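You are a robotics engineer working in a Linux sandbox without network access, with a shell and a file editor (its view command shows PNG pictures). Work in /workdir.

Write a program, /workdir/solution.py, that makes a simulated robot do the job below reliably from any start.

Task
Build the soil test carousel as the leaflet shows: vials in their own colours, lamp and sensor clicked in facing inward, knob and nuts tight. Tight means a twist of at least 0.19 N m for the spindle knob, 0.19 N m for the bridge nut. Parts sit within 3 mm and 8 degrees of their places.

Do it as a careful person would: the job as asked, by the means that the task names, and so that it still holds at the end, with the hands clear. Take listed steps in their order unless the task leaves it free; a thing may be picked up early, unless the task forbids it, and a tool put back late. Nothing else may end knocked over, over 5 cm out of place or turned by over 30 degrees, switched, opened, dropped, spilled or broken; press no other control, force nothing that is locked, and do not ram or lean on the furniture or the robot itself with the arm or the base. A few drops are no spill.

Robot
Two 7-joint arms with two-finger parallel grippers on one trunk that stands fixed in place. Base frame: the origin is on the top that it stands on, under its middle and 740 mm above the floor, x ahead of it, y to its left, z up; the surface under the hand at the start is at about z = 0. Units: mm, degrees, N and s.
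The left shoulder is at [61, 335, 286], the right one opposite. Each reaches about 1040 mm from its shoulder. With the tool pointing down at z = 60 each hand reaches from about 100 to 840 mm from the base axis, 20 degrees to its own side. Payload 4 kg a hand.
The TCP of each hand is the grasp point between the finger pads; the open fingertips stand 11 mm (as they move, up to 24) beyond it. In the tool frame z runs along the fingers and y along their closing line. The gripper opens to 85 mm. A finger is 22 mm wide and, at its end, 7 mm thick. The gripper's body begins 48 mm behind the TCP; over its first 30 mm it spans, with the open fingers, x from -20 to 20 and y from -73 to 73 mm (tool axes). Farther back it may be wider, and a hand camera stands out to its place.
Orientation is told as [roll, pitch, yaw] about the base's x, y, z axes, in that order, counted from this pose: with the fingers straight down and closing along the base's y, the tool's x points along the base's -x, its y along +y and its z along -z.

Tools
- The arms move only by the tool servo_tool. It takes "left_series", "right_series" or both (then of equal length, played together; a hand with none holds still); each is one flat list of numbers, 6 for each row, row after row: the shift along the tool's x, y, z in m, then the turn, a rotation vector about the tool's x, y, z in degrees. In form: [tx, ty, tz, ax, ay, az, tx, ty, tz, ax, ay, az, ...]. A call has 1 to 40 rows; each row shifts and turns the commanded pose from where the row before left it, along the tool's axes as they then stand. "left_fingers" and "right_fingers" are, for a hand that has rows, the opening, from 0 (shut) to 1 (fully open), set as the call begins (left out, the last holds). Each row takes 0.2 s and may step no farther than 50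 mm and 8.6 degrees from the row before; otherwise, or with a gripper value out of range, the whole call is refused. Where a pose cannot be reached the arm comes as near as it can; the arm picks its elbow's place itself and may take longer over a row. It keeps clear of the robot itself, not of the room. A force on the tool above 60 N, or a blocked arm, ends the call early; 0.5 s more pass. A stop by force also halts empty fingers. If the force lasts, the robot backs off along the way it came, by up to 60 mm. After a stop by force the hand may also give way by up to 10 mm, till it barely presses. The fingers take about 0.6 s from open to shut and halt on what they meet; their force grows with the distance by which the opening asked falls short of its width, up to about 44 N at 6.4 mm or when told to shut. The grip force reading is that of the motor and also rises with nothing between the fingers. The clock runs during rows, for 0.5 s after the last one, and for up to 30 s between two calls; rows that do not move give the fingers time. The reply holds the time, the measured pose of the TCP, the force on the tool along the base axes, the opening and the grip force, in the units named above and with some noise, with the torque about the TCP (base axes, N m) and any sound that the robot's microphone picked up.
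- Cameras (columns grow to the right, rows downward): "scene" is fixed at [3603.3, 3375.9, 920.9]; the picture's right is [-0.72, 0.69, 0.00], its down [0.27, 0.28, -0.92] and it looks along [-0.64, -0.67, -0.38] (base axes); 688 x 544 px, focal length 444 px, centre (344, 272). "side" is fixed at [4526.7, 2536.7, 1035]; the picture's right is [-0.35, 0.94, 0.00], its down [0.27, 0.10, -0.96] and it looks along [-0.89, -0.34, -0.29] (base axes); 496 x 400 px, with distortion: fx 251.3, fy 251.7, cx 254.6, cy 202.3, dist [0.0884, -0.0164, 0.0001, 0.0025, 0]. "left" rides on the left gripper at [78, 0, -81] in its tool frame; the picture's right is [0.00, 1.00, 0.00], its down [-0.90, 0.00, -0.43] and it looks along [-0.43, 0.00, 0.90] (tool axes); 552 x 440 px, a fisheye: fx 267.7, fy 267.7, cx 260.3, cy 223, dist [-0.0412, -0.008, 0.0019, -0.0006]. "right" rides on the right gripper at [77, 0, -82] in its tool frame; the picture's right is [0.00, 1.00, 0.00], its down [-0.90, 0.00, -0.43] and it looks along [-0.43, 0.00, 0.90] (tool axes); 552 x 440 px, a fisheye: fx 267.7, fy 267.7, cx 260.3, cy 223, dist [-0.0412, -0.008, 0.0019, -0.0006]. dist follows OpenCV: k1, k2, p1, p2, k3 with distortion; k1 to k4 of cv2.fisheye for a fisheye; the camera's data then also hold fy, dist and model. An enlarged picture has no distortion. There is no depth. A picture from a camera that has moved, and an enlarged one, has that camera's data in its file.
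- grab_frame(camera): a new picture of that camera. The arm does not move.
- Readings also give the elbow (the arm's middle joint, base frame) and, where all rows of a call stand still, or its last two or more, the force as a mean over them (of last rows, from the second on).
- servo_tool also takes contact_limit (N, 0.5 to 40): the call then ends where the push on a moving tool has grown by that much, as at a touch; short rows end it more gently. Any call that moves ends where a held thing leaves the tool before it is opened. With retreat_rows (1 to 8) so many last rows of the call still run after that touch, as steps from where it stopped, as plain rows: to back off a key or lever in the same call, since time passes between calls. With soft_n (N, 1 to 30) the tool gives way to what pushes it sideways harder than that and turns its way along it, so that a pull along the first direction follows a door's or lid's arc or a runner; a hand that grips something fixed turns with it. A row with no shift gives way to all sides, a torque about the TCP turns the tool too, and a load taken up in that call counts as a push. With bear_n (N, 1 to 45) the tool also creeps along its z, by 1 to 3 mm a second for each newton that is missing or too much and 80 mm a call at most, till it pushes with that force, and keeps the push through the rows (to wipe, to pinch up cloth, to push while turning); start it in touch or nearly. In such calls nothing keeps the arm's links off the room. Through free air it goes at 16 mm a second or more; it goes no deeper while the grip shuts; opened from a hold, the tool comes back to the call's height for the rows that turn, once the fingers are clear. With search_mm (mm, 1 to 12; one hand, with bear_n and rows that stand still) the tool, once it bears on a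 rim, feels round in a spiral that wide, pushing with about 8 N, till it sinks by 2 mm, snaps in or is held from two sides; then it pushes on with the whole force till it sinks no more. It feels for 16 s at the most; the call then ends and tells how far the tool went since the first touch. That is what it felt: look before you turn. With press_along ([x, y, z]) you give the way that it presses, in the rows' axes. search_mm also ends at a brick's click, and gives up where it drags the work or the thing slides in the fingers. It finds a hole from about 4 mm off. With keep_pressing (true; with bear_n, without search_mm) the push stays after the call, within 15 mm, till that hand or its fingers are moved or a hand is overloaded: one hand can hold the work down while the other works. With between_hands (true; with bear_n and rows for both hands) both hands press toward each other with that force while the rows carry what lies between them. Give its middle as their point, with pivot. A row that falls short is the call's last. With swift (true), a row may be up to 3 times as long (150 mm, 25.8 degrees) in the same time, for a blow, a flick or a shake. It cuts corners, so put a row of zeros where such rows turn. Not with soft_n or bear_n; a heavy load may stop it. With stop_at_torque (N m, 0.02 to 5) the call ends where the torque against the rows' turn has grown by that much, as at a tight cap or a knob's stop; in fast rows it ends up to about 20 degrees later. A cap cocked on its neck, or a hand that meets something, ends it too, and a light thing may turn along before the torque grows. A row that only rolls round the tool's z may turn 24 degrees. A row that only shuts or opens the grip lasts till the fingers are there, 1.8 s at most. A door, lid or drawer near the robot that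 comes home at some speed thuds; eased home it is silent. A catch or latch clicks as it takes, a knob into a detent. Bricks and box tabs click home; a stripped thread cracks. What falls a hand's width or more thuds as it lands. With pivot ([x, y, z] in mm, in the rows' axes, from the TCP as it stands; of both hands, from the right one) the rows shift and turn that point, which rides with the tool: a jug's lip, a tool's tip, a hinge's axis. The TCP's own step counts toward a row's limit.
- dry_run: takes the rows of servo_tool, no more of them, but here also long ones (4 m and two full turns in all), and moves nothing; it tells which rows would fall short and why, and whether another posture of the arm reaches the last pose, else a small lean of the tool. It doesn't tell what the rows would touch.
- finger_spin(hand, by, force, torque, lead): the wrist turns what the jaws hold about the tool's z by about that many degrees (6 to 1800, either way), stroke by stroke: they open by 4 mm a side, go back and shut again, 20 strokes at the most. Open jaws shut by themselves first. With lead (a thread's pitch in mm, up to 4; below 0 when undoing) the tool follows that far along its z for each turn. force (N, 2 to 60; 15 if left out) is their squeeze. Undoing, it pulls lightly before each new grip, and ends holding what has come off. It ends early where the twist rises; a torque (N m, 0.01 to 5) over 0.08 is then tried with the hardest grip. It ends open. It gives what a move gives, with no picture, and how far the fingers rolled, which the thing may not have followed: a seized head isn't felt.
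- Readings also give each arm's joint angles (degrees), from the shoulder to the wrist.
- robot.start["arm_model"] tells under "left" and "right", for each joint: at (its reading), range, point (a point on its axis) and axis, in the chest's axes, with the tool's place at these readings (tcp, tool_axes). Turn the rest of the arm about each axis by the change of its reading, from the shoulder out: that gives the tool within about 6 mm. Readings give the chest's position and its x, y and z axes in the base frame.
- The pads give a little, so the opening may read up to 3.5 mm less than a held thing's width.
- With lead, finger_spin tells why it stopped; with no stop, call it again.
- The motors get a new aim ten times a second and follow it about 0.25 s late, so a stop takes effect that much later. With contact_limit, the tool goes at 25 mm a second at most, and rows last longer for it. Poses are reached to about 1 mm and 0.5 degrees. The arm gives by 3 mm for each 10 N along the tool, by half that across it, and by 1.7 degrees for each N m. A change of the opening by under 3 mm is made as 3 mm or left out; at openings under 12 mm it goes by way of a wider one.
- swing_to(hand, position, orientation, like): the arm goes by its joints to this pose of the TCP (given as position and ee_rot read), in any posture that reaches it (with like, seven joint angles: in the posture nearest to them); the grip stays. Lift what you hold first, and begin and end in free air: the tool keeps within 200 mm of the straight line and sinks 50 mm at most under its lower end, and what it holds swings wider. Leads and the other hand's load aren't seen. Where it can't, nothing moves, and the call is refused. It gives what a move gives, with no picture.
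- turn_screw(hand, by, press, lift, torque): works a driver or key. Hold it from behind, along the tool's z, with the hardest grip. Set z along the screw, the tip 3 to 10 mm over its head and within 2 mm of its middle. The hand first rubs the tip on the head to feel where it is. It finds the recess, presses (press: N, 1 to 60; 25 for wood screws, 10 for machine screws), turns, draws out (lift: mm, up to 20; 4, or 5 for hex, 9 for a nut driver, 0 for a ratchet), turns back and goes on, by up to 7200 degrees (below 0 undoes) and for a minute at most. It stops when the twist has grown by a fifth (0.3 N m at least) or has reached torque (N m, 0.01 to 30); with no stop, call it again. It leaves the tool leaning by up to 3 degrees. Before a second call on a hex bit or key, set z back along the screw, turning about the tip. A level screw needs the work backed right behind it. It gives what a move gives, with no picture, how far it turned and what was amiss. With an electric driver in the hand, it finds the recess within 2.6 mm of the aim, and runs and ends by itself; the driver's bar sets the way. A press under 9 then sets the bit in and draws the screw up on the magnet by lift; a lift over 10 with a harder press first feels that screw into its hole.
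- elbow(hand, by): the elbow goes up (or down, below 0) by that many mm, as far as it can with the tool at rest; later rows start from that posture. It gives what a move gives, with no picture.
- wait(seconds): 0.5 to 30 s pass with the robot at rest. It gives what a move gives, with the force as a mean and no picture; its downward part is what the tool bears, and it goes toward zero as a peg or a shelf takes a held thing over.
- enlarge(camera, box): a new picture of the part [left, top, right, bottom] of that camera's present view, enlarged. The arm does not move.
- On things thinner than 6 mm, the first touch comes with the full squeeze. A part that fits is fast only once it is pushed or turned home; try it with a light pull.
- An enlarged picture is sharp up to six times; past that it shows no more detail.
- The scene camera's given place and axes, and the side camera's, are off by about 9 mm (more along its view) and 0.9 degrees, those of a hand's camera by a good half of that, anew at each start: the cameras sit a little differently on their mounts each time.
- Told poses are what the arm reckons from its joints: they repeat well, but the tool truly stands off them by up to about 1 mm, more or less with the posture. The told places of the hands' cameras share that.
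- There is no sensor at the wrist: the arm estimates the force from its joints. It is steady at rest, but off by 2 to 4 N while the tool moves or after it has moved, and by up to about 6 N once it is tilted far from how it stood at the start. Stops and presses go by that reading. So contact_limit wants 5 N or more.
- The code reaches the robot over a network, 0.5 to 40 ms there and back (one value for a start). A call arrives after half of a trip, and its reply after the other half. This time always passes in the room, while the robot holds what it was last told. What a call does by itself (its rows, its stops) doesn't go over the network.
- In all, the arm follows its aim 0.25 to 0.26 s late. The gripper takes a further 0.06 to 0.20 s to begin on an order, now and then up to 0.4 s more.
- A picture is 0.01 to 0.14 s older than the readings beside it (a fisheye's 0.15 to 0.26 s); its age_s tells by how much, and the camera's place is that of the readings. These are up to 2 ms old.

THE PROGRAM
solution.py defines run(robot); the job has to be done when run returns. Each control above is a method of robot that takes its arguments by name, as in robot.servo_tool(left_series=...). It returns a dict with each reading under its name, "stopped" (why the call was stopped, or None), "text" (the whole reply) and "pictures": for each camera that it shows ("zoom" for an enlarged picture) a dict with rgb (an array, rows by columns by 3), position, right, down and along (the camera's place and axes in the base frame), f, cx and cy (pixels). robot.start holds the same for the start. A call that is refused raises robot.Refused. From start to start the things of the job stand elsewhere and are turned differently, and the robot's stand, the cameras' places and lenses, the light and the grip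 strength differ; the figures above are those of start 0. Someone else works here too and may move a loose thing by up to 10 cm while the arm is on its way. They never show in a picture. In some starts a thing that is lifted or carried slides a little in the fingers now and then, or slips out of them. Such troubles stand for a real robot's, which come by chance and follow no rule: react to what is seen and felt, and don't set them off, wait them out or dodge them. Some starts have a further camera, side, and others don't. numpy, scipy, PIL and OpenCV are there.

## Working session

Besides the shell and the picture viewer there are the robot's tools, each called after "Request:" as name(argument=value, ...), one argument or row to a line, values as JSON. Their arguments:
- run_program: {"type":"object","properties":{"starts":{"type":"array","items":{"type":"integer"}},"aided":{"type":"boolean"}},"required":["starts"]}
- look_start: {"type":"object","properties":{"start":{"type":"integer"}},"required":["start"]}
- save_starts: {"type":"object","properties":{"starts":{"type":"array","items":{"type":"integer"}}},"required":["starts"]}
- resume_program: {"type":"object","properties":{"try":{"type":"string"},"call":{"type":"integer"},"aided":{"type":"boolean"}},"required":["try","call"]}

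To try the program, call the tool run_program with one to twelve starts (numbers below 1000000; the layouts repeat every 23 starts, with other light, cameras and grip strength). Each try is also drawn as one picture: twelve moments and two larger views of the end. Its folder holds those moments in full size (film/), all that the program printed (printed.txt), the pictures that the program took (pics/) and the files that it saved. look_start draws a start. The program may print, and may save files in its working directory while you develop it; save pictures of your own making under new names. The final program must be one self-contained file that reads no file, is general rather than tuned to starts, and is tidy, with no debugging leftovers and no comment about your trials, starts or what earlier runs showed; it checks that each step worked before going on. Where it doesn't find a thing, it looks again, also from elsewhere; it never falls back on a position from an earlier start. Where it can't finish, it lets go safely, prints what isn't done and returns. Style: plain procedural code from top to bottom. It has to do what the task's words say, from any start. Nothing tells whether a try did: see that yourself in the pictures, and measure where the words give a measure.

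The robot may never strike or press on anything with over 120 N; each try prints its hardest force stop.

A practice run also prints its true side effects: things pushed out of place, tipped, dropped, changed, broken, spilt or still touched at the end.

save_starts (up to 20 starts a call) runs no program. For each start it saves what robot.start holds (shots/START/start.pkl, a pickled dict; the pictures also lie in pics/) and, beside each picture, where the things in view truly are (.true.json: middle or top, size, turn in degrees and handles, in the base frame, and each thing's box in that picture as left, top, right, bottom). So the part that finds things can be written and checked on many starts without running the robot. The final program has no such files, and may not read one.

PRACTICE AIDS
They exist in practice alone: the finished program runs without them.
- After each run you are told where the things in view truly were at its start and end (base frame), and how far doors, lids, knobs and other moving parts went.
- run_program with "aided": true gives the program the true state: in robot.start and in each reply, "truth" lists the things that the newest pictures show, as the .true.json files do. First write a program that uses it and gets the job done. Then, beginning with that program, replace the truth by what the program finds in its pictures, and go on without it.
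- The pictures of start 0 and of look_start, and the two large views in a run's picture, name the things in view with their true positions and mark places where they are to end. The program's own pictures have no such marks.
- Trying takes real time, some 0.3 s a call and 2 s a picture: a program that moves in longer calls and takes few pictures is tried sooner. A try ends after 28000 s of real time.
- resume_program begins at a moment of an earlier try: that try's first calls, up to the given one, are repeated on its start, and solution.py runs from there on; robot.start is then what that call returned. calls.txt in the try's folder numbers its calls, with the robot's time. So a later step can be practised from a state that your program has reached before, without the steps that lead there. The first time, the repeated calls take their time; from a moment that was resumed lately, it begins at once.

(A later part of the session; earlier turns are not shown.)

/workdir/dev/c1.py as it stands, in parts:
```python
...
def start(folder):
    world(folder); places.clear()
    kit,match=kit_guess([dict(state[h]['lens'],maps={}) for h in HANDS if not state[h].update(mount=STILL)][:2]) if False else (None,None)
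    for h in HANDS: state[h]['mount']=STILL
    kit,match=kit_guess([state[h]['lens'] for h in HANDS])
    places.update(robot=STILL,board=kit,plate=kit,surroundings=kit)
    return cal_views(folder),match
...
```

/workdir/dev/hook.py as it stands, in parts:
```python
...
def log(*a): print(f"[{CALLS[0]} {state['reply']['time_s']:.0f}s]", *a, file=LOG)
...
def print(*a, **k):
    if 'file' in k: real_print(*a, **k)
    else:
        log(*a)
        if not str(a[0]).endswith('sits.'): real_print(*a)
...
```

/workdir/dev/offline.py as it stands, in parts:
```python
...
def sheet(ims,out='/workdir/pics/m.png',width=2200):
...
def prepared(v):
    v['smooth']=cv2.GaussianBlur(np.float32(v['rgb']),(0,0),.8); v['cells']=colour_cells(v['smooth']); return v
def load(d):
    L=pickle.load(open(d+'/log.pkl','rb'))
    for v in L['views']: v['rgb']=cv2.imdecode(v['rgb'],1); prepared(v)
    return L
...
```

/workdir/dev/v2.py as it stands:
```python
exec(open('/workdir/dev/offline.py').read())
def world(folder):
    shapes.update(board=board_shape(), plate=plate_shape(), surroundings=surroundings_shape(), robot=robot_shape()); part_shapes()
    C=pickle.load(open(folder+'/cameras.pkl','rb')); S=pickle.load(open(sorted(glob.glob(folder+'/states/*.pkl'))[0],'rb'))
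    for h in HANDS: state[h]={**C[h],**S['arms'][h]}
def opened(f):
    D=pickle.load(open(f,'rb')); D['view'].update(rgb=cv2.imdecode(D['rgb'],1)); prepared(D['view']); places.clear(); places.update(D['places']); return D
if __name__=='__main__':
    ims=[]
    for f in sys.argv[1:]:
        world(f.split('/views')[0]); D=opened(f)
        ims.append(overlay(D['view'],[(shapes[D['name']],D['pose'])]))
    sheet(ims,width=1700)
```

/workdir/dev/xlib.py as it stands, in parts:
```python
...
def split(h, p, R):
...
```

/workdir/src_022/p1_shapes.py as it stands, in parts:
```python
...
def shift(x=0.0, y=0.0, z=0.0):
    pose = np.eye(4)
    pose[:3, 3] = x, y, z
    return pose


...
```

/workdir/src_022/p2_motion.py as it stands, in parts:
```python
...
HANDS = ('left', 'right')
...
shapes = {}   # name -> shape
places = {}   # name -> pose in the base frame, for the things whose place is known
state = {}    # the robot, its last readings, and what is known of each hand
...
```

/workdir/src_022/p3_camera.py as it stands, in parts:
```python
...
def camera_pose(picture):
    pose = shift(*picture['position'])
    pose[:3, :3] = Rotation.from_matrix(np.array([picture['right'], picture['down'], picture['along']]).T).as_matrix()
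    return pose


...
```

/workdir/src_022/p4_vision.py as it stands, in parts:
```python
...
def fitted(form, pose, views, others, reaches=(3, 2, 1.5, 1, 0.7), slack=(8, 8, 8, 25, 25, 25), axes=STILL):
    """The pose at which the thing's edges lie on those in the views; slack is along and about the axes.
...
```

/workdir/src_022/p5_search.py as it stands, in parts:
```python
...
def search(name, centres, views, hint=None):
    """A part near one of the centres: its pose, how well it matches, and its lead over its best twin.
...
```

```bash
cd /workdir && cat dev/a8.py; cat dev/a2.py | head -40; python - <<'E'
import glob,re,json,numpy as np,collections
mis=collections.defaultdict(list); sv=collections.defaultdict(list); felt=collections.defaultdict(list)
for f in sorted(glob.glob('runs/02[0-3]_start*/log.txt')):
    if '023_start85' in f: continue
    L=open(f).read().split('\n'); press=None; last=None
    for i,l in enumerate(L):
        m=re.search(r'misfit (.*?) \[(.*)\]',l)
        if m and any(f'The {m[1]} sits' in x for x in L[i+1:i+3]): mis[m[1].split()[-1] if 'vial' in m[1] else m[1].split()[0]].append([float(x) for x in m[2].split()])
        m=re.search(r'search (.*?) (\d+) \(.*\) \[(.*)\]',l)
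        if m and int(m[2])>=8: sv[m[1].split()[0]].append([float(x) for x in m[3].split()]+[int(re.search(r'start(\d+)',f)[1])])
        m=re.search(r'PRESS (\w+)',l)
        if m: press=m[1]; rows=[]
        m=re.search(r' [lr] \{\} \[(.*?)\] \[.*?\] F \[(.*?)\](.*)',l)
        if press and m: rows.append((float(m[1].split()[2]),float(m[2].split(',')[2]),'snap' in m[3]))
        if press and 'search' in l:
            r=[x for x in rows if x[1]>48 or x[2]]
            felt[press].append(r[0] if r else None); press=None
np.set_printoptions(suppress=True,precision=2,linewidth=200)
for k,v in mis.items(): v=np.array(v); print(k,len(v),'aside max',v[:,0].max(),'above',v[:,1].min(),v[:,1].max(),'angle',v[:,2].max())
for k,v in sv.items(): v=np.array(v); print(k,len(v),'colour',np.sort(v[:,0])[:4],'edges',np.sort(v[:,1])[:8])
for k,v in felt.items(): print(k,[(x[0],round(x[1]),int(x[2])) if x else None for x in v])
E
python - <<'E'
import glob,json,numpy as np
r=[]
for f in glob.glob('/workdir/shots/*/pics/*.true.json'):
    d=json.load(open(f)); 
    T=d if isinstance(d,list) else d.get('things',d)
    for t in T:
        p=t.get('middle') or t.get('top')
        r.append((p[0],p[1],t['name'],f.split('/')[3]))
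r=sorted(set((round(a),round(b),c,d) for a,b,c,d in r))
print(r[:12])
print(sorted((round(min(np.hypot(a-60,b-330),np.hypot(a-60,b+330))),a,b,c,d) for a,b,c,d in r)[:10])
E
```

```text
exec(open('/workdir/dev/v2.py').read().split("if __name__")[0])
def views_of(folder,first,last):
    out=[]
    for f in sorted(glob.glob(folder+'/pics/*_zoom.png')):
        n=int(os.path.basename(f).split('_')[0])
        if not first<=n<=last: continue
        J=json.load(open(f[:-3]+'json')); J['rgb']=cv2.imread(f)[...,::-1].copy()
        pose=camera_pose(J); hand=J.get('camera') if J.get('camera') in HANDS else J.get('of')
        out.append((n,J,pose))
    return out
if __name__=='__main__':
    for n,J,p in views_of('runs/023_start72',45,77): print(n,[k for k in J],p[:3,3].round())
exec(open('/workdir/dev/offline.py').read())
def load_state(folder,call,bars=False):
    S=pickle.load(open(f'/workdir/runs/{folder}/states/{call}.pkl','rb'))
    shapes.update(board=board_shape(), plate=plate_shape(), surroundings=surroundings_shape(), robot=robot_shape()); part_shapes()
    places.clear(); places.update(S['places']); built.clear(); built.update(S['built'])
    for h in HANDS: state[h]=dict(S['arms'][h]); state[h]['barred']=state[h]['barred'] if bars else []
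def own_of(h,t): return length((carried(t[None], KNUCKLES) - SHOULDER[h])[..., :2]).round()[0]
def tell(m):
    if not m: print('   None'); return
    print('  ',m['name'],m['hand'],m['kind'],round(m['cost'],1),'w',m['width'],m['opening'],'grasp',m['grasp'][:3,3].round(),'stance',posture(m['hand'],m['tool']).round(),'own',own_of(m['hand'],m['tool']),'askew',round(m['tool'][2,1],2),'goal',m['goal'][:3,3].round(),'tilt',round(angle_between(m['goal'][:3,2],Z)))
if __name__=='__main__':
    load_state('020_start56',468); print(places['green vial'].round(2))
    for k in range(6):
        t=time.time(); m=best_move('green vial'); tell(m); print(round(time.time()-t,1))
        if not m: break
        state[m['hand']]['barred'].append(m['tool'])
bearing 17 aside max 1.2 above -2.1 0.2 angle 0.5
carousel 17 aside max 0.6 above -0.4 0.6 angle 0.3
knob 17 aside max 1.5 above -0.8 0.6 angle 0.0
vial 100 aside max 2.6 above -1.5 1.9 angle 1.1
lamp 15 aside max 0.6 above 0.5 1.7 angle 0.7
sensor 15 aside max 0.4 above 0.2 1.0 angle 0.7
spacer 30 aside max 1.2 above -1.3 0.8 angle 1.3
bridge 14 aside max 1.5 above -0.6 0.3 angle 0.0
nut 28 aside max 1.0 above -0.9 0.8 angle 3.5
funnel 14 aside max 0.8 above -0.7 0.8 angle 0.0
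carousel 17 colour [0.62 0.63 0.65 0.68] edges [0.59 0.61 0.61 0.62 0.63 0.63 0.64 0.64]
funnel 17 colour [0.59 0.63 0.64 0.64] edges [0.56 0.58 0.64 0.65 0.65 0.66 0.66 0.66]
lamp 17 colour [0.51 0.52 0.54 0.55] edges [0.61 0.63 0.63 0.64 0.65 0.67 0.67 0.67]
sensor 17 colour [0.55 0.56 0.58 0.6 ] edges [0.61 0.61 0.62 0.63 0.64 0.64 0.66 0.67]
bridge 18 colour [0.34 0.8  0.81 0.81] edges [0.58 0.61 0.61 0.62 0.63 0.63 0.63 0.64]
green 17 colour [0.1  0.18 0.26 0.27] edges [0.54 0.56 0.59 0.6  0.6  0.61 0.61 0.61]
yellow 17 colour [0.26 0.31 0.35 0.35] edges [0.61 0.61 0.63 0.63 0.64 0.64 0.65 0.65]
orange 17 colour [0.32 0.35 0.36 0.42] edges [0.59 0.61 0.61 0.62 0.63 0.63 0.63 0.64]
red 17 colour [0.33 0.36 0.46 0.51] edges [0.56 0.59 0.61 0.61 0.61 0.62 0.63 0.64]
purple 17 colour [0.36 0.51 0.51 0.52] edges [0.51 0.59 0.59 0.6  0.6  0.62 0.62 0.63]
blue 21 colour [0.08 0.21 0.25 0.26] edges [0.   0.   0.   0.   0.58 0.59 0.59 0.61]
knob 17 colour [0.49 0.6  0.66 0.71] edges [0.71 0.72 0.73 0.73 0.75 0.75 0.75 0.75]
bearing 17 colour [0.23 0.32 0.35 0.36] edges [0.49 0.5  0.52 0.53 0.53 0.55 0.55 0.56]
nut 34 colour [-0.02  0.05  0.06  0.07] edges [0.54 0.57 0.6  0.61 0.61 0.63 0.64 0.64]
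spacer 37 colour [-10.33   0.11   0.15   0.19] edges [0.   0.   0.   0.22 0.41 0.41 0.43 0.45]
bearing [(61.3, 49, 0), (61.7, 49, 0), (61.6, 49, 0), None, (61.8, 48, 0), (61.4, 49, 0), (62.2, 49, 0), (62.0, 49, 0), (61.4, 49, 0), (61.3, 51, 0), (62.2, 49, 0), (61.9, 50, 0), (62.0, 49, 0), (61.8, 50, 0), (61.7, 49, 0), (61.9, 50, 0), (61.8, 51, 0), (62.2, 51, 0)]
lamp [(102.5, 25, 1), (102.6, 36, 1), (102.7, 28, 1), (102.9, 28, 1), (102.4, 26, 1), (102.8, 24, 1), (103.2, 26, 1), (102.5, 12, 1), (102.5, 25, 1), (103.0, 27, 1), (102.8, 25, 1), (102.7, 26, 1), (103.0, 27, 1), (103.2, 29, 1), (103.0, 26, 1)]
sensor [(102.8, 34, 1), (102.8, 34, 1), (102.8, 34, 1), (102.7, 36, 1), (102.5, 25, 1), (102.9, 22, 1), (102.7, 24, 1), (102.5, 33, 1), (102.3, 35, 1), (103.0, 17, 1), (102.7, 33, 1), (102.6, 23, 1), (102.8, 26, 1), (103.2, 25, 1), (103.1, 36, 1)]Traceback (most recent call last):
  File "<stdin>", line 8, in <module>
TypeError: 'NoneType' object is not subscriptable
```

```bash
cd /workdir && python - <<'E'
import glob,json,numpy as np
r=[]
for f in glob.glob('/workdir/shots/*/pics/*.true.json'):
    d=json.load(open(f)); 
    T=d if isinstance(d,list) else d.get('things',d)
    if not r: print(T[0])
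    for t in T:
        p=[v for k,v in t.items() if k.startswith(('middle','top')) and v]
        if not p: continue
        p=p[0]
        r.append((p[0],p[1],t['name'],f.split('/')[3]))
r=sorted(set((round(a),round(b),c,d) for a,b,c,d in r))
print(r[:12])
print(sorted((round(min(np.hypot(a-60,b-330),np.hypot(a-60,b+330))),a,b,c,d) for a,b,c,d in r)[:10])
E
grep -n "search blue vial [0-9][0-9]" runs/02[0-3]_start*/log.txt | grep " 0\. *\]" ; grep -n "search spacer . [0-9][0-9]" runs/02[0-3]_start*/log.txt | grep -E " 0\.([0-3][0-9]?)? *\]"; cat dev/offline.py dev/v2.py | head -70
```

```text
{'name': 'spindle bearing', 'centre': [569.0, 170.0, 12.0], 'size': [33.0, 33.0, 12.0], 'yaw': -34.0, 'tilt': 23, 'foot_top_z': [-1.0, 25.0]}
{'name': 'spindle bearing', 'centre': [569.0, 170.0, 12.0], 'size': [33.0, 33.0, 12.0], 'yaw': -34.0, 'tilt': 23, 'foot_top_z': [-1.0, 25.0]}
{'name': 'spindle bearing', 'centre': [569.0, 170.0, 12.0], 'size': [33.0, 33.0, 12.0], 'yaw': -34.0, 'tilt': 23, 'foot_top_z': [-1.0, 25.0], 'box': [471, 210, 484, 227]}
{'name': 'spindle bearing', 'centre': [569.0, 170.0, 12.0], 'size': [33.0, 33.0, 12.0], 'yaw': -34.0, 'tilt': 23, 'foot_top_z': [-1.0, 25.0], 'box': [185, 215, 210, 238]}
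{'name': 'spindle bearing', 'centre': [496.0, 163.0, 17.0], 'size': [33.0, 33.0, 12.0], 'yaw': -44.0, 'tilt': 0, 'foot_top_z': [11.0, 23.0]}
{'name': 'spindle bearing', 'centre': [496.0, 163.0, 17.0], 'size': [33.0, 33.0, 12.0], 'yaw': -44.0, 'tilt': 0, 'foot_top_z': [11.0, 23.0]}
{'name': 'spindle bearing', 'centre': [496.0, 163.0, 17.0], 'size': [33.0, 33.0, 12.0], 'yaw': -44.0, 'tilt': 0, 'foot_top_z': [11.0, 23.0], 'box': [412, 189, 433, 214]}
{'name': 'spindle bearing', 'centre': [496.0, 163.0, 17.0], 'size': [33.0, 33.0, 12.0], 'yaw': -44.0, 'tilt': 0, 'foot_top_z': [11.0, 23.0], 'box': [175, 167, 197, 189]}
{'name': 'spindle bearing', 'centre': [674.0, 27.0, 12.0], 'size': [33.0, 33.0, 12.0], 'yaw': 168.0, 'tilt': 22, 'foot_top_z': [-1.0, 25.0]}
{'name': 'spindle bearing', 'centre': [674.0, 27.0, 12.0], 'size': [33.0, 33.0, 12.0], 'yaw': 168.0, 'tilt': 22, 'foot_top_z': [-1.0, 25.0], 'box': [475, 313, 483, 319]}
{'name': 'spindle bearing', 'centre': [674.0, 27.0, 12.0], 'size': [33.0, 33.0, 12.0], 'yaw': 168.0, 'tilt': 22, 'foot_top_z': [-1.0, 25.0], 'box': [386, 263, 407, 280]}
{'name': 'spindle bearing', 'centre': [674.0, 27.0, 12.0], 'size': [33.0, 33.0, 12.0], 'yaw': 168.0, 'tilt': 22, 'foot_top_z': [-1.0, 25.0]}
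{'name': 'spindle bearing', 'centre': [726.0, -86.0, 11.0], 'size': [33.0, 33.0, 12.0], 'yaw': -147.0, 'tilt': 20, 'foot_top_z': [-2.0, 25.0]}
{'name': 'spindle bearing', 'centre': [726.0, -86.0, 11.0], 'size': [33.0, 33.0, 12.0], 'yaw': -147.0, 'tilt': 20, 'foot_top_z': [-2.0, 25.0]}
{'name': 'spindle bearing', 'centre': [726.0, -86.0, 11.0], 'size': [33.0, 33.0, 12.0], 'yaw': -147.0, 'tilt': 20, 'foot_top_z': [-2.0, 25.0], 'box': [332, 279, 351, 293]}
{'name': 'spindle bearing', 'centre': [726.0, -86.0, 11.0], 'size': [33.0, 33.0, 12.0], 'yaw': -147.0, 'tilt': 20, 'foot_top_z': [-2.0, 25.0]}
{'name': 'spindle bearing', 'centre': [738.0, -257.0, 17.0], 'size': [33.0, 33.0, 12.0], 'yaw': 151.0, 'tilt': 0, 'foot_top_z': [11.0, 23.0]}
{'name': 'spindle bearing', 'centre': [738.0, -257.0, 17.0], 'size': [33.0, 33.0, 12.0], 'yaw': 151.0, 'tilt': 0, 'foot_top_z': [11.0, 23.0]}
{'name': 'spindle bearing', 'centre': [738.0, -257.0, 17.0], 'size': [33.0, 33.0, 12.0], 'yaw': 151.0, 'tilt': 0, 'foot_top_z': [11.0, 23.0], 'box': [325, 312, 344, 329]}
{'name': 'spindle bearing', 'centre': [738.0, -257.0, 17.0], 'size': [33.0, 33.0, 12.0], 'yaw': 151.0, 'tilt': 0, 'foot_top_z': [11.0, 23.0], 'box': [126, 279, 137, 292]}
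{'name': 'spindle bearing', 'centre': [768.0, -304.0, 14.0], 'size': [33.0, 33.0, 12.0], 'yaw': 67.0, 'tilt': 30, 'foot_top_z': [-3.0, 30.0]}
{'name': 'spindle bearing', 'centre': [768.0, -304.0, 14.0], 'size': [33.0, 33.0, 12.0], 'yaw': 67.0, 'tilt': 30, 'foot_top_z': [-3.0, 30.0]}
{'name': 'spindle bearing', 'centre': [768.0, -304.0, 14.0], 'size': [33.0, 33.0, 12.0], 'yaw': 67.0, 'tilt': 30, 'foot_top_z': [-3.0, 30.0], 'box': [244, 304, 262, 314]}
{'name': 'spindle bearing', 'centre': [768.0, -304.0, 14.0], 'size': [33.0, 33.0, 12.0], 'yaw': 67.0, 'tilt': 30, 'foot_top_z': [-3.0, 30.0], 'box': [105, 285, 117, 294]}
{'name': 'spindle bearing', 'centre': [672.0, 263.0, 17.0], 'size': [33.0, 33.0, 12.0], 'yaw': 142.0, 'tilt': 0, 'foot_top_z': [11.0, 23.0]}
{'name': 'spindle bearing', 'centre': [672.0, 263.0, 17.0], 'size': [33.0, 33.0, 12.0], 'yaw': 142.0, 'tilt': 0, 'foot_top_z': [11.0, 23.0]}
{'name': 'spindle bearing', 'centre': [672.0, 263.0, 17.0], 'size': [33.0, 33.0, 12.0], 'yaw': 142.0, 'tilt': 0, 'foot_top_z': [11.0, 23.0]}
{'name': 'spindle bearing', 'centre': [672.0, 263.0, 17.0], 'size': [33.0, 33.0, 12.0], 'yaw': 142.0, 'tilt': 0, 'foot_top_z': [11.0, 23.0], 'box': [161, 264, 178, 282]}
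{'name': 'spindle bearing', 'centre': [693.0, -204.0, 17.0], 'size': [33.0, 33.0, 12.0], 'yaw': 95.0, 'tilt': 0, 'foot_top_z': [11.0, 23.0]}
{'name': 'spindle bearing', 'centre': [693.0, -204.0, 17.0], 'size': [33.0, 33.0, 12.0], 'yaw': 95.0, 'tilt': 0, 'foot_top_z': [11.0, 23.0]}
{'name': 'spindle bearing', 'centre': [693.0, -204.0, 17.0], 'size': [33.0, 33.0, 12.0], 'yaw': 95.0, 'tilt': 0, 'foot_top_z': [11.0, 23.0], 'box': [323, 292, 342, 310]}
{'name': 'spindle bearing', 'centre': [693.0, -204.0, 17.0], 'size': [33.0, 33.0, 12.0], 'yaw': 95.0, 'tilt': 0, 'foot_top_z': [11.0, 23.0], 'box': [89, 248, 108, 269]}
{'name': 'spindle bearing', 'centre': [404.0, 336.0, 17.0], 'size': [33.0, 33.0, 12.0], 'yaw': 120.0, 'tilt': 0, 'foot_top_z': [11.0, 23.0]}
{'name': 'spindle bearing', 'centre': [404.0, 336.0, 17.0], 'size': [33.0, 33.0, 12.0], 'yaw': 120.0, 'tilt': 0, 'foot_top_z': [11.0, 23.0]}
{'name': 'spindle bearing', 'centre': [404.0, 336.0, 17.0], 'size': [33.0, 33.0, 12.0], 'yaw': 120.0, 'tilt': 0, 'foot_top_z': [11.0, 23.0], 'box': [435, 176, 453, 197]}
{'name': 'spindle bearing', 'centre': [404.0, 336.0, 17.0], 'size': [33.0, 33.0, 12.0], 'yaw': 120.0, 'tilt': 0, 'foot_top_z': [11.0, 23.0], 'box': [171, 130, 196, 155]}
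{'name': 'spindle bearing', 'centre': [654.0, -157.0, 17.0], 'size': [33.0, 33.0, 12.0], 'yaw': 4.0, 'tilt': 0, 'foot_top_z': [11.0, 23.0]}
{'name': 'spindle bearing', 'centre': [654.0, -157.0, 17.0], 'size': [33.0, 33.0, 12.0], 'yaw': 4.0, 'tilt': 0, 'foot_top_z': [11.0, 23.0], 'box': [438, 296, 446, 301]}
{'name': 'spindle bearing', 'centre': [654.0, -157.0, 17.0], 'size': [33.0, 33.0, 12.0], 'yaw': 4.0, 'tilt': 0, 'foot_top_z': [11.0, 23.0], 'box': [239, 268, 258, 286]}
{'name': 'spindle bearing', 'centre': [654.0, -157.0, 17.0], 'size': [33.0, 33.0, 12.0], 'yaw': 4.0, 'tilt': 0, 'foot_top_z': [11.0, 23.0], 'box': [79, 272, 94, 289]}
{'name': 'spindle bearing', 'centre': [711.0, -263.0, 17.0], 'size': [33.0, 33.0, 12.0], 'yaw': -136.0, 'tilt': 0, 'foot_top_z': [11.0, 23.0]}
{'name': 'spindle bearing', 'centre': [711.0, -263.0, 17.0], 'size': [33.0, 33.0, 12.0], 'yaw': -136.0, 'tilt': 0, 'foot_top_z': [11.0, 23.0]}
{'name': 'spindle bearing', 'centre': [711.0, -263.0, 17.0], 'size': [33.0, 33.0, 12.0], 'yaw': -136.0, 'tilt': 0, 'foot_top_z': [11.0, 23.0], 'box': [284, 295, 302, 311]}
{'name': 'spindle bearing', 'centre': [711.0, -263.0, 17.0], 'size': [33.0, 33.0, 12.0], 'yaw': -136.0, 'tilt': 0, 'foot_top_z': [11.0, 23.0], 'box': [82, 250, 98, 268]}
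{'name': 'spindle bearing', 'centre': [654.0, -236.0, 17.0], 'size': [33.0, 33.0, 12.0], 'yaw': -137.0, 'tilt': 0, 'foot_top_z': [11.0, 23.0]}
{'name': 'spindle bearing', 'centre': [654.0, -236.0, 17.0], 'size': [33.0, 33.0, 12.0], 'yaw': -137.0, 'tilt': 0, 'foot_top_z': [11.0, 23.0]}
{'name': 'spindle bearing', 'centre': [654.0, -236.0, 17.0], 'size': [33.0, 33.0, 12.0], 'yaw': -137.0, 'tilt': 0, 'foot_top_z': [11.0, 23.0], 'box': [267, 248, 288, 267]}
{'name': 'spindle bearing', 'centre': [654.0, -236.0, 17.0], 'size': [33.0, 33.0, 12.0], 'yaw': -137.0, 'tilt': 0, 'foot_top_z': [11.0, 23.0], 'box': [88, 261, 104, 279]}
{'name': 'spindle bearing', 'centre': [759.0, -75.0, 17.0], 'size': [33.0, 33.0, 12.0], 'yaw': 34.0, 'tilt': 0, 'foot_top_z': [11.0, 23.0]}
{'name': 'spindle bearing', 'centre': [759.0, -75.0, 17.0], 'size': [33.0, 33.0, 12.0], 'yaw': 34.0, 'tilt': 0, 'foot_top_z': [11.0, 23.0], 'box': [483, 321, 490, 326]}
{'name': 'spindle bearing', 'centre': [759.0, -75.0, 17.0], 'size': [33.0, 33.0, 12.0], 'yaw': 34.0, 'tilt': 0, 'foot_top_z': [11.0, 23.0], 'box': [388, 279, 403, 295]}
{'name': 'spindle bearing', 'centre': [759.0, -75.0, 17.0], 'size': [33.0, 33.0, 12.0], 'yaw': 34.0, 'tilt': 0, 'foot_top_z': [11.0, 23.0], 'box': [145, 328, 164, 345]}
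{'name': 'spindle bearing', 'centre': [693.0, 332.0, 17.0], 'size': [33.0, 33.0, 12.0], 'yaw': 111.0, 'tilt': 0, 'foot_top_z': [11.0, 23.0]}
{'name': 'spindle bearing', 'centre': [693.0, 332.0, 17.0], 'size': [33.0, 33.0, 12.0], 'yaw': 111.0, 'tilt': 0, 'foot_top_z': [11.0, 23.0]}
{'name': 'spindle bearing', 'centre': [693.0, 332.0, 17.0], 'size': [33.0, 33.0, 12.0], 'yaw': 111.0, 'tilt': 0, 'foot_top_z': [11.0, 23.0], 'box': [392, 299, 408, 314]}
{'name': 'spindle bearing', 'centre': [693.0, 332.0, 17.0], 'size': [33.0, 33.0, 12.0], 'yaw': 111.0, 'tilt': 0, 'foot_top_z': [11.0, 23.0], 'box': [171, 295, 188, 312]}
{'name': 'spindle bearing', 'centre': [452.0, -299.0, 17.0], 'size': [33.0, 33.0, 12.0], 'yaw': -36.0, 'tilt': 0, 'foot_top_z': [11.0, 23.0]}
{'name': 'spindle bearing', 'centre': [452.0, -299.0, 17.0], 'size': [33.0, 33.0, 12.0], 'yaw': -36.0, 'tilt': 0, 'foot_top_z': [11.0, 23.0]}
{'name': 'spindle bearing', 'centre': [452.0, -299.0, 17.0], 'size': [33.0, 33.0, 12.0], 'yaw': -36.0, 'tilt': 0, 'foot_top_z': [11.0, 23.0], 'box': [140, 166, 166, 194]}
{'name': 'spindle bearing', 'centre': [452.0, -299.0, 17.0], 'size': [33.0, 33.0, 12.0], 'yaw': -36.0, 'tilt': 0, 'foot_top_z': [11.0, 23.0], 'box': [-2, 173, 9, 191]}
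{'name': 'spindle bearing', 'centre': [556.0, 368.0, 13.0], 'size': [33.0, 33.0, 12.0], 'yaw': -68.0, 'tilt': 29, 'foot_top_z': [-2.0, 29.0]}
{'name': 'spindle bearing', 'centre': [556.0, 368.0, 13.0], 'size': [33.0, 33.0, 12.0], 'yaw': -68.0, 'tilt': 29, 'foot_top_z': [-2.0, 29.0]}
{'name': 'spindle bearing', 'centre': [556.0, 368.0, 13.0], 'size': [33.0, 33.0, 12.0], 'yaw': -68.0, 'tilt': 29, 'foot_top_z': [-2.0, 29.0], 'box': [410, 238, 422, 254]}
{'name': 'spindle bearing', 'centre': [556.0, 368.0, 13.0], 'size': [33.0, 33.0, 12.0], 'yaw': -68.0, 'tilt': 29, 'foot_top_z': [-2.0, 29.0], 'box': [123, 197, 144, 221]}
{'name': 'spindle bearing', 'centre': [513.0, 69.0, 17.0], 'size': [33.0, 33.0, 12.0], 'yaw': -112.0, 'tilt': 0, 'foot_top_z': [11.0, 23.0]}
{'name': 'spindle bearing', 'centre': [513.0, 69.0, 17.0], 'size': [33.0, 33.0, 12.0], 'yaw': -112.0, 'tilt': 0, 'foot_top_z': [11.0, 23.0]}
{'name': 'spindle bearing', 'centre': [513.0, 69.0, 17.0], 'size': [33.0, 33.0, 12.0], 'yaw': -112.0, 'tilt': 0, 'foot_top_z': [11.0, 23.0], 'box': [264, 223, 284, 244]}
{'name': 'spindle bearing', 'centre': [513.0, 69.0, 17.0], 'size': [33.0, 33.0, 12.0], 'yaw': -112.0, 'tilt': 0, 'foot_top_z': [11.0, 23.0], 'box': [46, 226, 60, 243]}
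{'name': 'spindle bearing', 'centre': [777.0, -516.0, 11.0], 'size': [33.0, 33.0, 12.0], 'yaw': -128.0, 'tilt': 20, 'foot_top_z': [-2.0, 25.0]}
{'name': 'spindle bearing', 'centre': [777.0, -516.0, 11.0], 'size': [33.0, 33.0, 12.0], 'yaw': -128.0, 'tilt': 20, 'foot_top_z': [-2.0, 25.0]}
{'name': 'spindle bearing', 'centre': [777.0, -516.0, 11.0], 'size': [33.0, 33.0, 12.0], 'yaw': -128.0, 'tilt': 20, 'foot_top_z': [-2.0, 25.0], 'box': [213, 331, 232, 343]}
{'name': 'spindle bearing', 'centre': [777.0, -516.0, 11.0], 'size': [33.0, 33.0, 12.0], 'yaw': -128.0, 'tilt': 20, 'foot_top_z': [-2.0, 25.0], 'box': [18, 272, 30, 285]}
{'name': 'spindle bearing', 'centre': [468.0, -260.0, 17.0], 'size': [33.0, 33.0, 12.0], 'yaw': 178.0, 'tilt': 0, 'foot_top_z': [11.0, 23.0]}
{'name': 'spindle bearing', 'centre': [468.0, -260.0, 17.0], 'size': [33.0, 33.0, 12.0], 'yaw': 178.0, 'tilt': 0, 'foot_top_z': [11.0, 23.0], 'box': [513, 325, 521, 332]}
{'name': 'spindle bearing', 'centre': [468.0, -260.0, 17.0], 'size': [33.0, 33.0, 12.0], 'yaw': 178.0, 'tilt': 0, 'foot_top_z': [11.0, 23.0], 'box': [354, 120, 378, 145]}
{'name': 'spindle bearing', 'centre': [468.0, -260.0, 17.0], 'size': [33.0, 33.0, 12.0], 'yaw': 178.0, 'tilt': 0, 'foot_top_z': [11.0, 23.0], 'box': [47, 174, 63, 197]}
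{'name': 'spindle bearing', 'centre': [708.0, -312.0, 17.0], 'size': [33.0, 33.0, 12.0], 'yaw': -61.0, 'tilt': 0, 'foot_top_z': [11.0, 23.0]}
{'name': 'spindle bearing', 'centre': [708.0, -312.0, 17.0], 'size': [33.0, 33.0, 12.0], 'yaw': -61.0, 'tilt': 0, 'foot_top_z': [11.0, 23.0], 'box': [447, 308, 454, 314]}
{'name': 'spindle bearing', 'centre': [708.0, -312.0, 17.0], 'size': [33.0, 33.0, 12.0], 'yaw': -61.0, 'tilt': 0, 'foot_top_z': [11.0, 23.0], 'box': [252, 284, 270, 300]}
{'name': 'spindle bearing', 'centre': [708.0, -312.0, 17.0], 'size': [33.0, 33.0, 12.0], 'yaw': -61.0, 'tilt': 0, 'foot_top_z': [11.0, 23.0], 'box': [95, 302, 111, 317]}
{'name': 'spindle bearing', 'centre': [474.0, -232.0, 17.0], 'size': [33.0, 33.0, 12.0], 'yaw': -111.0, 'tilt': 0, 'foot_top_z': [11.0, 23.0]}
{'name': 'spindle bearing', 'centre': [474.0, -232.0, 17.0], 'size': [33.0, 33.0, 12.0], 'yaw': -111.0, 'tilt': 0, 'foot_top_z': [11.0, 23.0], 'box': [506, 331, 514, 338]}
{'name': 'spindle bearing', 'centre': [474.0, -232.0, 17.0], 'size': [33.0, 33.0, 12.0], 'yaw': -111.0, 'tilt': 0, 'foot_top_z': [11.0, 23.0], 'box': [279, 153, 304, 178]}
{'name': 'spindle bearing', 'centre': [474.0, -232.0, 17.0], 'size': [33.0, 33.0, 12.0], 'yaw': -111.0, 'tilt': 0, 'foot_top_z': [11.0, 23.0], 'box': [74, 169, 92, 190]}
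{'name': 'spindle bearing', 'centre': [715.0, 14.0, 17.0], 'size': [33.0, 33.0, 12.0], 'yaw': -43.0, 'tilt': 0, 'foot_top_z': [11.0, 23.0]}
{'name': 'spindle bearing', 'centre': [715.0, 14.0, 17.0], 'size': [33.0, 33.0, 12.0], 'yaw': -43.0, 'tilt': 0, 'foot_top_z': [11.0, 23.0]}
{'name': 'spindle bearing', 'centre': [715.0, 14.0, 17.0], 'size': [33.0, 33.0, 12.0], 'yaw': -43.0, 'tilt': 0, 'foot_top_z': [11.0, 23.0], 'box': [338, 296, 353, 312]}
{'name': 'spindle bearing', 'centre': [715.0, 14.0, 17.0], 'size': [33.0, 33.0, 12.0], 'yaw': -43.0, 'tilt': 0, 'foot_top_z': [11.0, 23.0], 'box': [134, 279, 151, 291]}
{'name': 'spindle bearing', 'centre': [774.0, -296.0, 12.0], 'size': [33.0, 33.0, 12.0], 'yaw': -174.0, 'tilt': 22, 'foot_top_z': [0.0, 24.0]}
{'name': 'spindle bearing', 'centre': [774.0, -296.0, 12.0], 'size': [33.0, 33.0, 12.0], 'yaw': -174.0, 'tilt': 22, 'foot_top_z': [0.0, 24.0]}
{'name': 'spindle bearing', 'centre': [774.0, -296.0, 12.0], 'size': [33.0, 33.0, 12.0], 'yaw': -174.0, 'tilt': 22, 'foot_top_z': [0.0, 24.0], 'box': [317, 306, 333, 317]}
{'name': 'spindle bearing', 'centre': [774.0, -296.0, 12.0], 'size': [33.0, 33.0, 12.0], 'yaw': -174.0, 'tilt': 22, 'foot_top_z': [0.0, 24.0], 'box': [95, 276, 112, 290]}
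[]
[]
runs/023_start72/log.txt:224:[648 1206s]   search blue vial 10 (27.7,18.5,44.8 t121.6) [0.44 0.  ] 0.5
runs/023_start72/log.txt:230:[745 1372s]   search blue vial 28 (27.6,19.8,42.2 t116.1) [0.54 0.  ] 0.7
runs/023_start72/log.txt:237:[787 1450s]   search blue vial 10 (27.4,20.1,41.2 t117.2) [0.44 0.  ] 0.7
runs/023_start72/log.txt:242:[882 1602s]   search blue vial 28 (27.3,20.4,38.5 t108.4) [0.52 0.  ] 0.5
runs/022_start77/log.txt:22:[75 129s]   search spacer 1 10 (-116.1,567.3,1.3 t26.6) [0.42 0.  ] 122.0
runs/023_start72/log.txt:22:[77 130s]   search spacer 1 10 (-90.2,606.5,67.9 t144.8) [0.44 0.  ] 122.1
runs/023_start72/log.txt:23:[77 130s]   search spacer 2 10 (-123.7,590.5,9.5 t0.0) [0.31 0.  ] 113.5
runs/023_start72/log.txt:40:[255 422s]   search spacer 2 28 (-167.5,575.6,118.7 t122.3) [0.33 0.22] 57.0
import sys, pickle, glob, json, time, os
for f in sorted(glob.glob('/workdir/src/p*.py')): exec(compile(open(f).read(), f, 'exec'))
def truth_kit(s):
    T=[]
    for f in glob.glob(f'/workdir/shots/{s%23}/pics/*.true.json'): T+=json.load(open(f))['things']
    b=[t for t in T if t['name']=='funnel bridge'][0]
    return shift(*b['centre'][:2])@turn((b['yaw']-90)*Z)@shift(12.5,-228)
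def sheet(ims,out='/workdir/pics/m.png',width=2200):
    rows=[[]]
    for i in ims:
        if sum(k.shape[1] for k in rows[-1])+i.shape[1]>width: rows.append([])
        rows[-1].append(i)
    W=np.zeros((sum(max(k.shape[0] for k in r) for r in rows),width,3),np.uint8);y=0
    for r in rows:
        x=0
        for k in r: W[y:y+k.shape[0],x:x+k.shape[1]]=k;x+=k.shape[1]
        y+=max(k.shape[0] for k in r)
    cv2.imwrite(out,W[...,::-1])
def prepared(v):
    v['smooth']=cv2.GaussianBlur(np.float32(v['rgb']),(0,0),.8); v['cells']=colour_cells(v['smooth']); return v
def load(d):
    L=pickle.load(open(d+'/log.pkl','rb'))
    for v in L['views']: v['rgb']=cv2.imdecode(v['rgb'],1); prepared(v)
    return L
DATA=sorted(glob.glob('/workdir/runs/011_*')+glob.glob('/workdir/runs/012_*'),key=lambda d:int(d.split('start')[1]))
def setup(L):
    for h in HANDS: state[h]=dict(mount=STILL)
    places.clear()
    shapes.update(board=board_shape(), plate=plate_shape(), surroundings=surroundings_shape(), robot=robot_shape())
    places.update(robot=STILL,board=L['kit'],plate=L['kit'],surroundings=L['kit'])
    for h in HANDS: state[h]['colours']=colour_tables([v for v in L['views'] if v['hand']==h and v['tag'] in ('plate','survey')])
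def overlay(view,things,scale=1.0,others=None,crop=None):
    im=cv2.resize(view['rgb'],None,fx=scale,fy=scale,interpolation=cv2.INTER_CUBIC if scale>1 else cv2.INTER_AREA)
    for form,pose in things:
        e=visible_edges(view,form,pose,[t for t in things if t[0] is not form] if others is None else others)
        for u in pixels(view,carried(pose,e[0])): cv2.circle(im,tuple(np.round(((u+.5)*scale-.5)*16).astype(int)),14,(255,0,255),-1,cv2.LINE_AA,4)
    return im
def brief(p): return np.r_[p[:3,3],turn_of(p)].round(2)
np.set_printoptions(suppress=True,linewidth=200)
NAMES={'spindle bearing':'bearing','vial carousel':'carousel','spindle knob':'knob','test lamp':'lamp','colour sensor':'sensor','long spacer0':'spacer 1','long spacer1':'spacer 2','funnel bridge':'bridge','feed funnel':'funnel','bridge nut0':'nut 1','bridge nut1':'nut 2',**{c+' vial':c+' vial' for c in RING_ANGLE}}
def part_shapes():
    shapes.update({'bearing':bearing_shape(),'carousel':carousel_shape(),'knob':nut_shape('red'),'lamp':module_shape('yellow'),'sensor':module_shape('teal'),'bridge':bridge_shape(),'funnel':funnel_shape()})
    shapes.update({c+' vial':vial_shape(c) for c in RING_ANGLE})
    for k in '12': shapes['nut '+k]=nut_shape('black'); shapes['spacer '+k]=spacer_shape()
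def calibrated(d):
    C=pickle.load(open('/workdir/dev/cal.pkl','rb')); L=load(d); setup(L); places.update(C[d][0]); part_shapes()
    for h in HANDS: state[h]['mount']=C[d][1][h]
    return L
exec(open('/workdir/dev/offline.py').read())
def world(folder):
    shapes.update(board=board_shape(), plate=plate_shape(), surroundings=surroundings_shape(), robot=robot_shape()); part_shapes()
    C=pickle.load(open(folder+'/cameras.pkl','rb')); S=pickle.load(open(sorted(glob.glob(folder+'/states/*.pkl'))[0],'rb'))
    for h in HANDS: state[h]={**C[h],**S['arms'][h]}
def opened(f):
    D=pickle.load(open(f,'rb')); D['view'].update(rgb=cv2.imdecode(D['rgb'],1)); prepared(D['view']); places.clear(); places.update(D['places']); return D
if __name__=='__main__':
    ims=[]
    for f in sys.argv[1:]:
        world(f.split('/views')[0]); D=opened(f)
        ims.append(overlay(D['view'],[(shapes[D['name']],D['pose'])]))
    sheet(ims,width=1700)
```

```bash
cd /workdir && python - <<'E'
import glob,json,numpy as np
r=set()
for f in glob.glob('/workdir/shots/*/pics/*.true.json'):
    for t in json.load(open(f))['things']:
        if 'centre' in t: r.add((round(t['centre'][0]),round(t['centre'][1]),t['name'],f.split('/')[3]))
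r=sorted(r)
print(r[:6])
print(sorted((round(min(np.hypot(a-60,b-330),np.hypot(a-60,b+330))),a,b,c,d) for a,b,c,d in r)[:6])
E
cat > dev/a8.py <<'E'
exec(open('/workdir/dev/v2.py').read().split("if __name__")[0])
def views_of(folder,first,last):
    """views rebuilt from the saved pictures; the hand is the one whose mount fits the board best"""
    out=[]
    for f in sorted(glob.glob(folder+'/pics/*_zoom.png'),key=lambda f:int(os.path.basename(f).split('_')[0])):
        n=int(os.path.basename(f).split('_')[0])
        if not first<=n<=last: continue
        J=json.load(open(f[:-3]+'json')); rgb=cv2.imread(f)[...,::-1].copy(); best=None
        for hand in HANDS:
            lens=state[hand]['lens']; pose=camera_pose(J)
            v=prepared(dict(rgb=rgb,f=J['f'],cx=J['cx'],cy=J['cy'],hand=hand,pose=pose,opening=85,call=n))
            # the zoom camera is turned toward its box: take the tool from the place alone
            v['tool']=shift(0,0,2000)
            b=fitted(shapes['board'],places['board'],[v],[],(1.5,),(0.01,)*6)[1]
            if best is None or b>best[0]: best=(b,v)
        out.append(best[1])
    return out
if __name__=='__main__':
    world('runs/023_start72'); S=pickle.load(open('runs/023_start72/states/255.pkl','rb'))
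    places.update({k:S['places'][k] for k in ('robot','board','plate','surroundings')})
    V=views_of('runs/023_start72',45,77); print([(v['call'],v['hand'][0]) for v in V])
    sheet([cv2.resize(v['rgb'],None,fx=.6,fy=.6) for v in V[-4:]],width=1700)
E
OMP_NUM_THREADS=1 timeout 200 python dev/a8.py; ls runs/023_start72/pics | head -30 | tr '\n' ' '
```

```text
[(96, 231, 'blue vial', '13'), (102, 234, 'colour sensor', '10'), (106, 159, 'feed funnel', '20'), (107, 152, 'blue vial', '10'), (112, 264, 'colour sensor', '0'), (114, 256, 'yellow vial', '13')]
[(84, 112, 264, 'colour sensor', '0'), (92, 114, 256, 'yellow vial', '13'), (98, 157, 315, 'green vial', '20'), (102, 144, 387, 'green vial', '10'), (105, 96, 231, 'blue vial', '13'), (105, 102, 234, 'colour sensor', '10')]
[(47, 'r'), (50, 'r'), (54, 'r'), (58, 'r'), (62, 'r'), (65, 'r'), (69, 'r'), (72, 'r'), (76, 'r')]
000_left.json 000_left.png 000_right.json 000_right.png 000_scene.json 000_scene.png 000_side.json 000_side.png 005_zoom.json 005_zoom.png 009_zoom.json 009_zoom.png 012_zoom.json 012_zoom.png 016_zoom.json 016_zoom.png 019_zoom.json 019_zoom.png 023_zoom.json 023_zoom.png 026_zoom.json 026_zoom.png 032_zoom.json 032_zoom.png 035_zoom.json 035_zoom.png 039_zoom.json 039_zoom.png 043_zoom.json 043_zoom.png 
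```

View /workdir/pics/m.png

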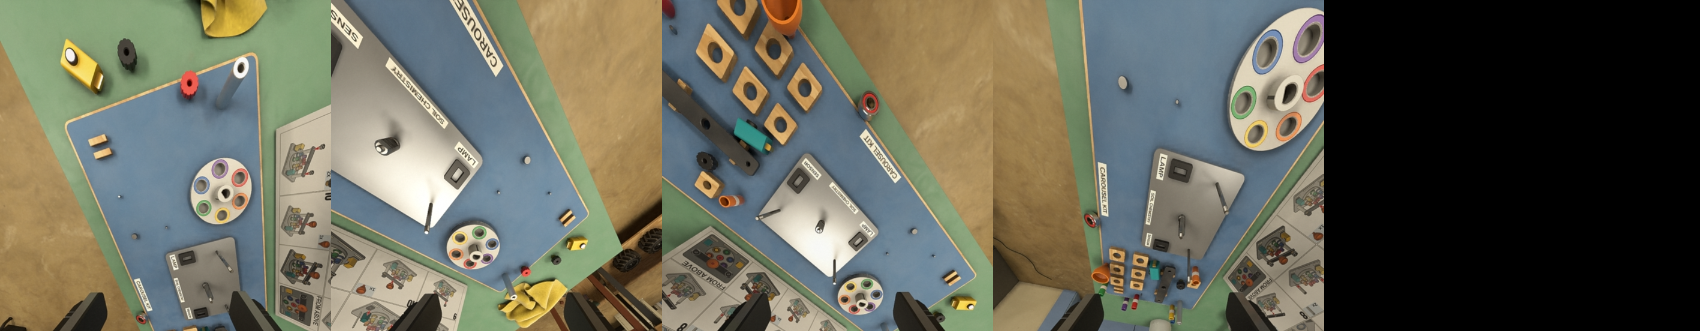

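```bash
cd /workdir && python - <<'E'
import glob,json,os,numpy as np
F=sorted(glob.glob('runs/023_start72/pics/*_zoom.json'),key=lambda f:int(os.path.basename(f).split('_')[0]))
print(len(F))
for f in F[:28]:
    J=json.load(open(f)); print(os.path.basename(f)[:3],np.round(J['position']),round(J['f']),end=' | ')
E
grep -n enlarge runs/023_start72/calls.txt | head -28 | cut -d' ' -f1 | tr '\n' ' '
```

```text
236
005 [439. -43. 267.] 421 | 009 [600. -42. 236.] 419 | 012 [496. 102. 236.] 419 | 016 [ 476. -150.  235.] 419 | 019 [347. -22. 234.] 421 | 023 [ 466. -145.  324.] 279 | 026 [351.  94. 360.] 277 | 032 [514. -43. 269.] 423 | 035 [414.  83. 240.] 422 | 039 [377. -64. 247.] 421 | 043 [ 475. -151.  234.] 418 | 047 [574.  61. 235.] 421 | 050 [ 665. -104.  362.] 277 | 054 [410. 151. 362.] 276 | 058 [ 713. -126.  340.] 271 | 062 [ 678. -369.  326.] 274 | 065 [ 659. -147.  361.] 272 | 069 [550.  20. 326.] 272 | 072 [510.  59. 361.] 272 | 076 [636. -93. 321.] 272 | 079 [419. 122. 362.] 272 | 083 [216. 143. 321.] 274 | 086 [312. 199. 352.] 272 | 093 [276. 432. 323.] 275 | 097 [236. 252. 211.] 1049 | 101 [161. 105. 204.] 1060 | 104 [289. 280. 233.] 1058 | 108 [378. 394. 202.] 1046 | 4:4 7:7 10:10 13:13 16:16 19:19 22:22 26:26 29:29 32:32 35:35 38:38 41:41 44:44 47:47 50:50 53:53 56:56 59:59 62:62 65:65 68:68 71:71 77:77 80:80 83:83 86:86 89:89 
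```

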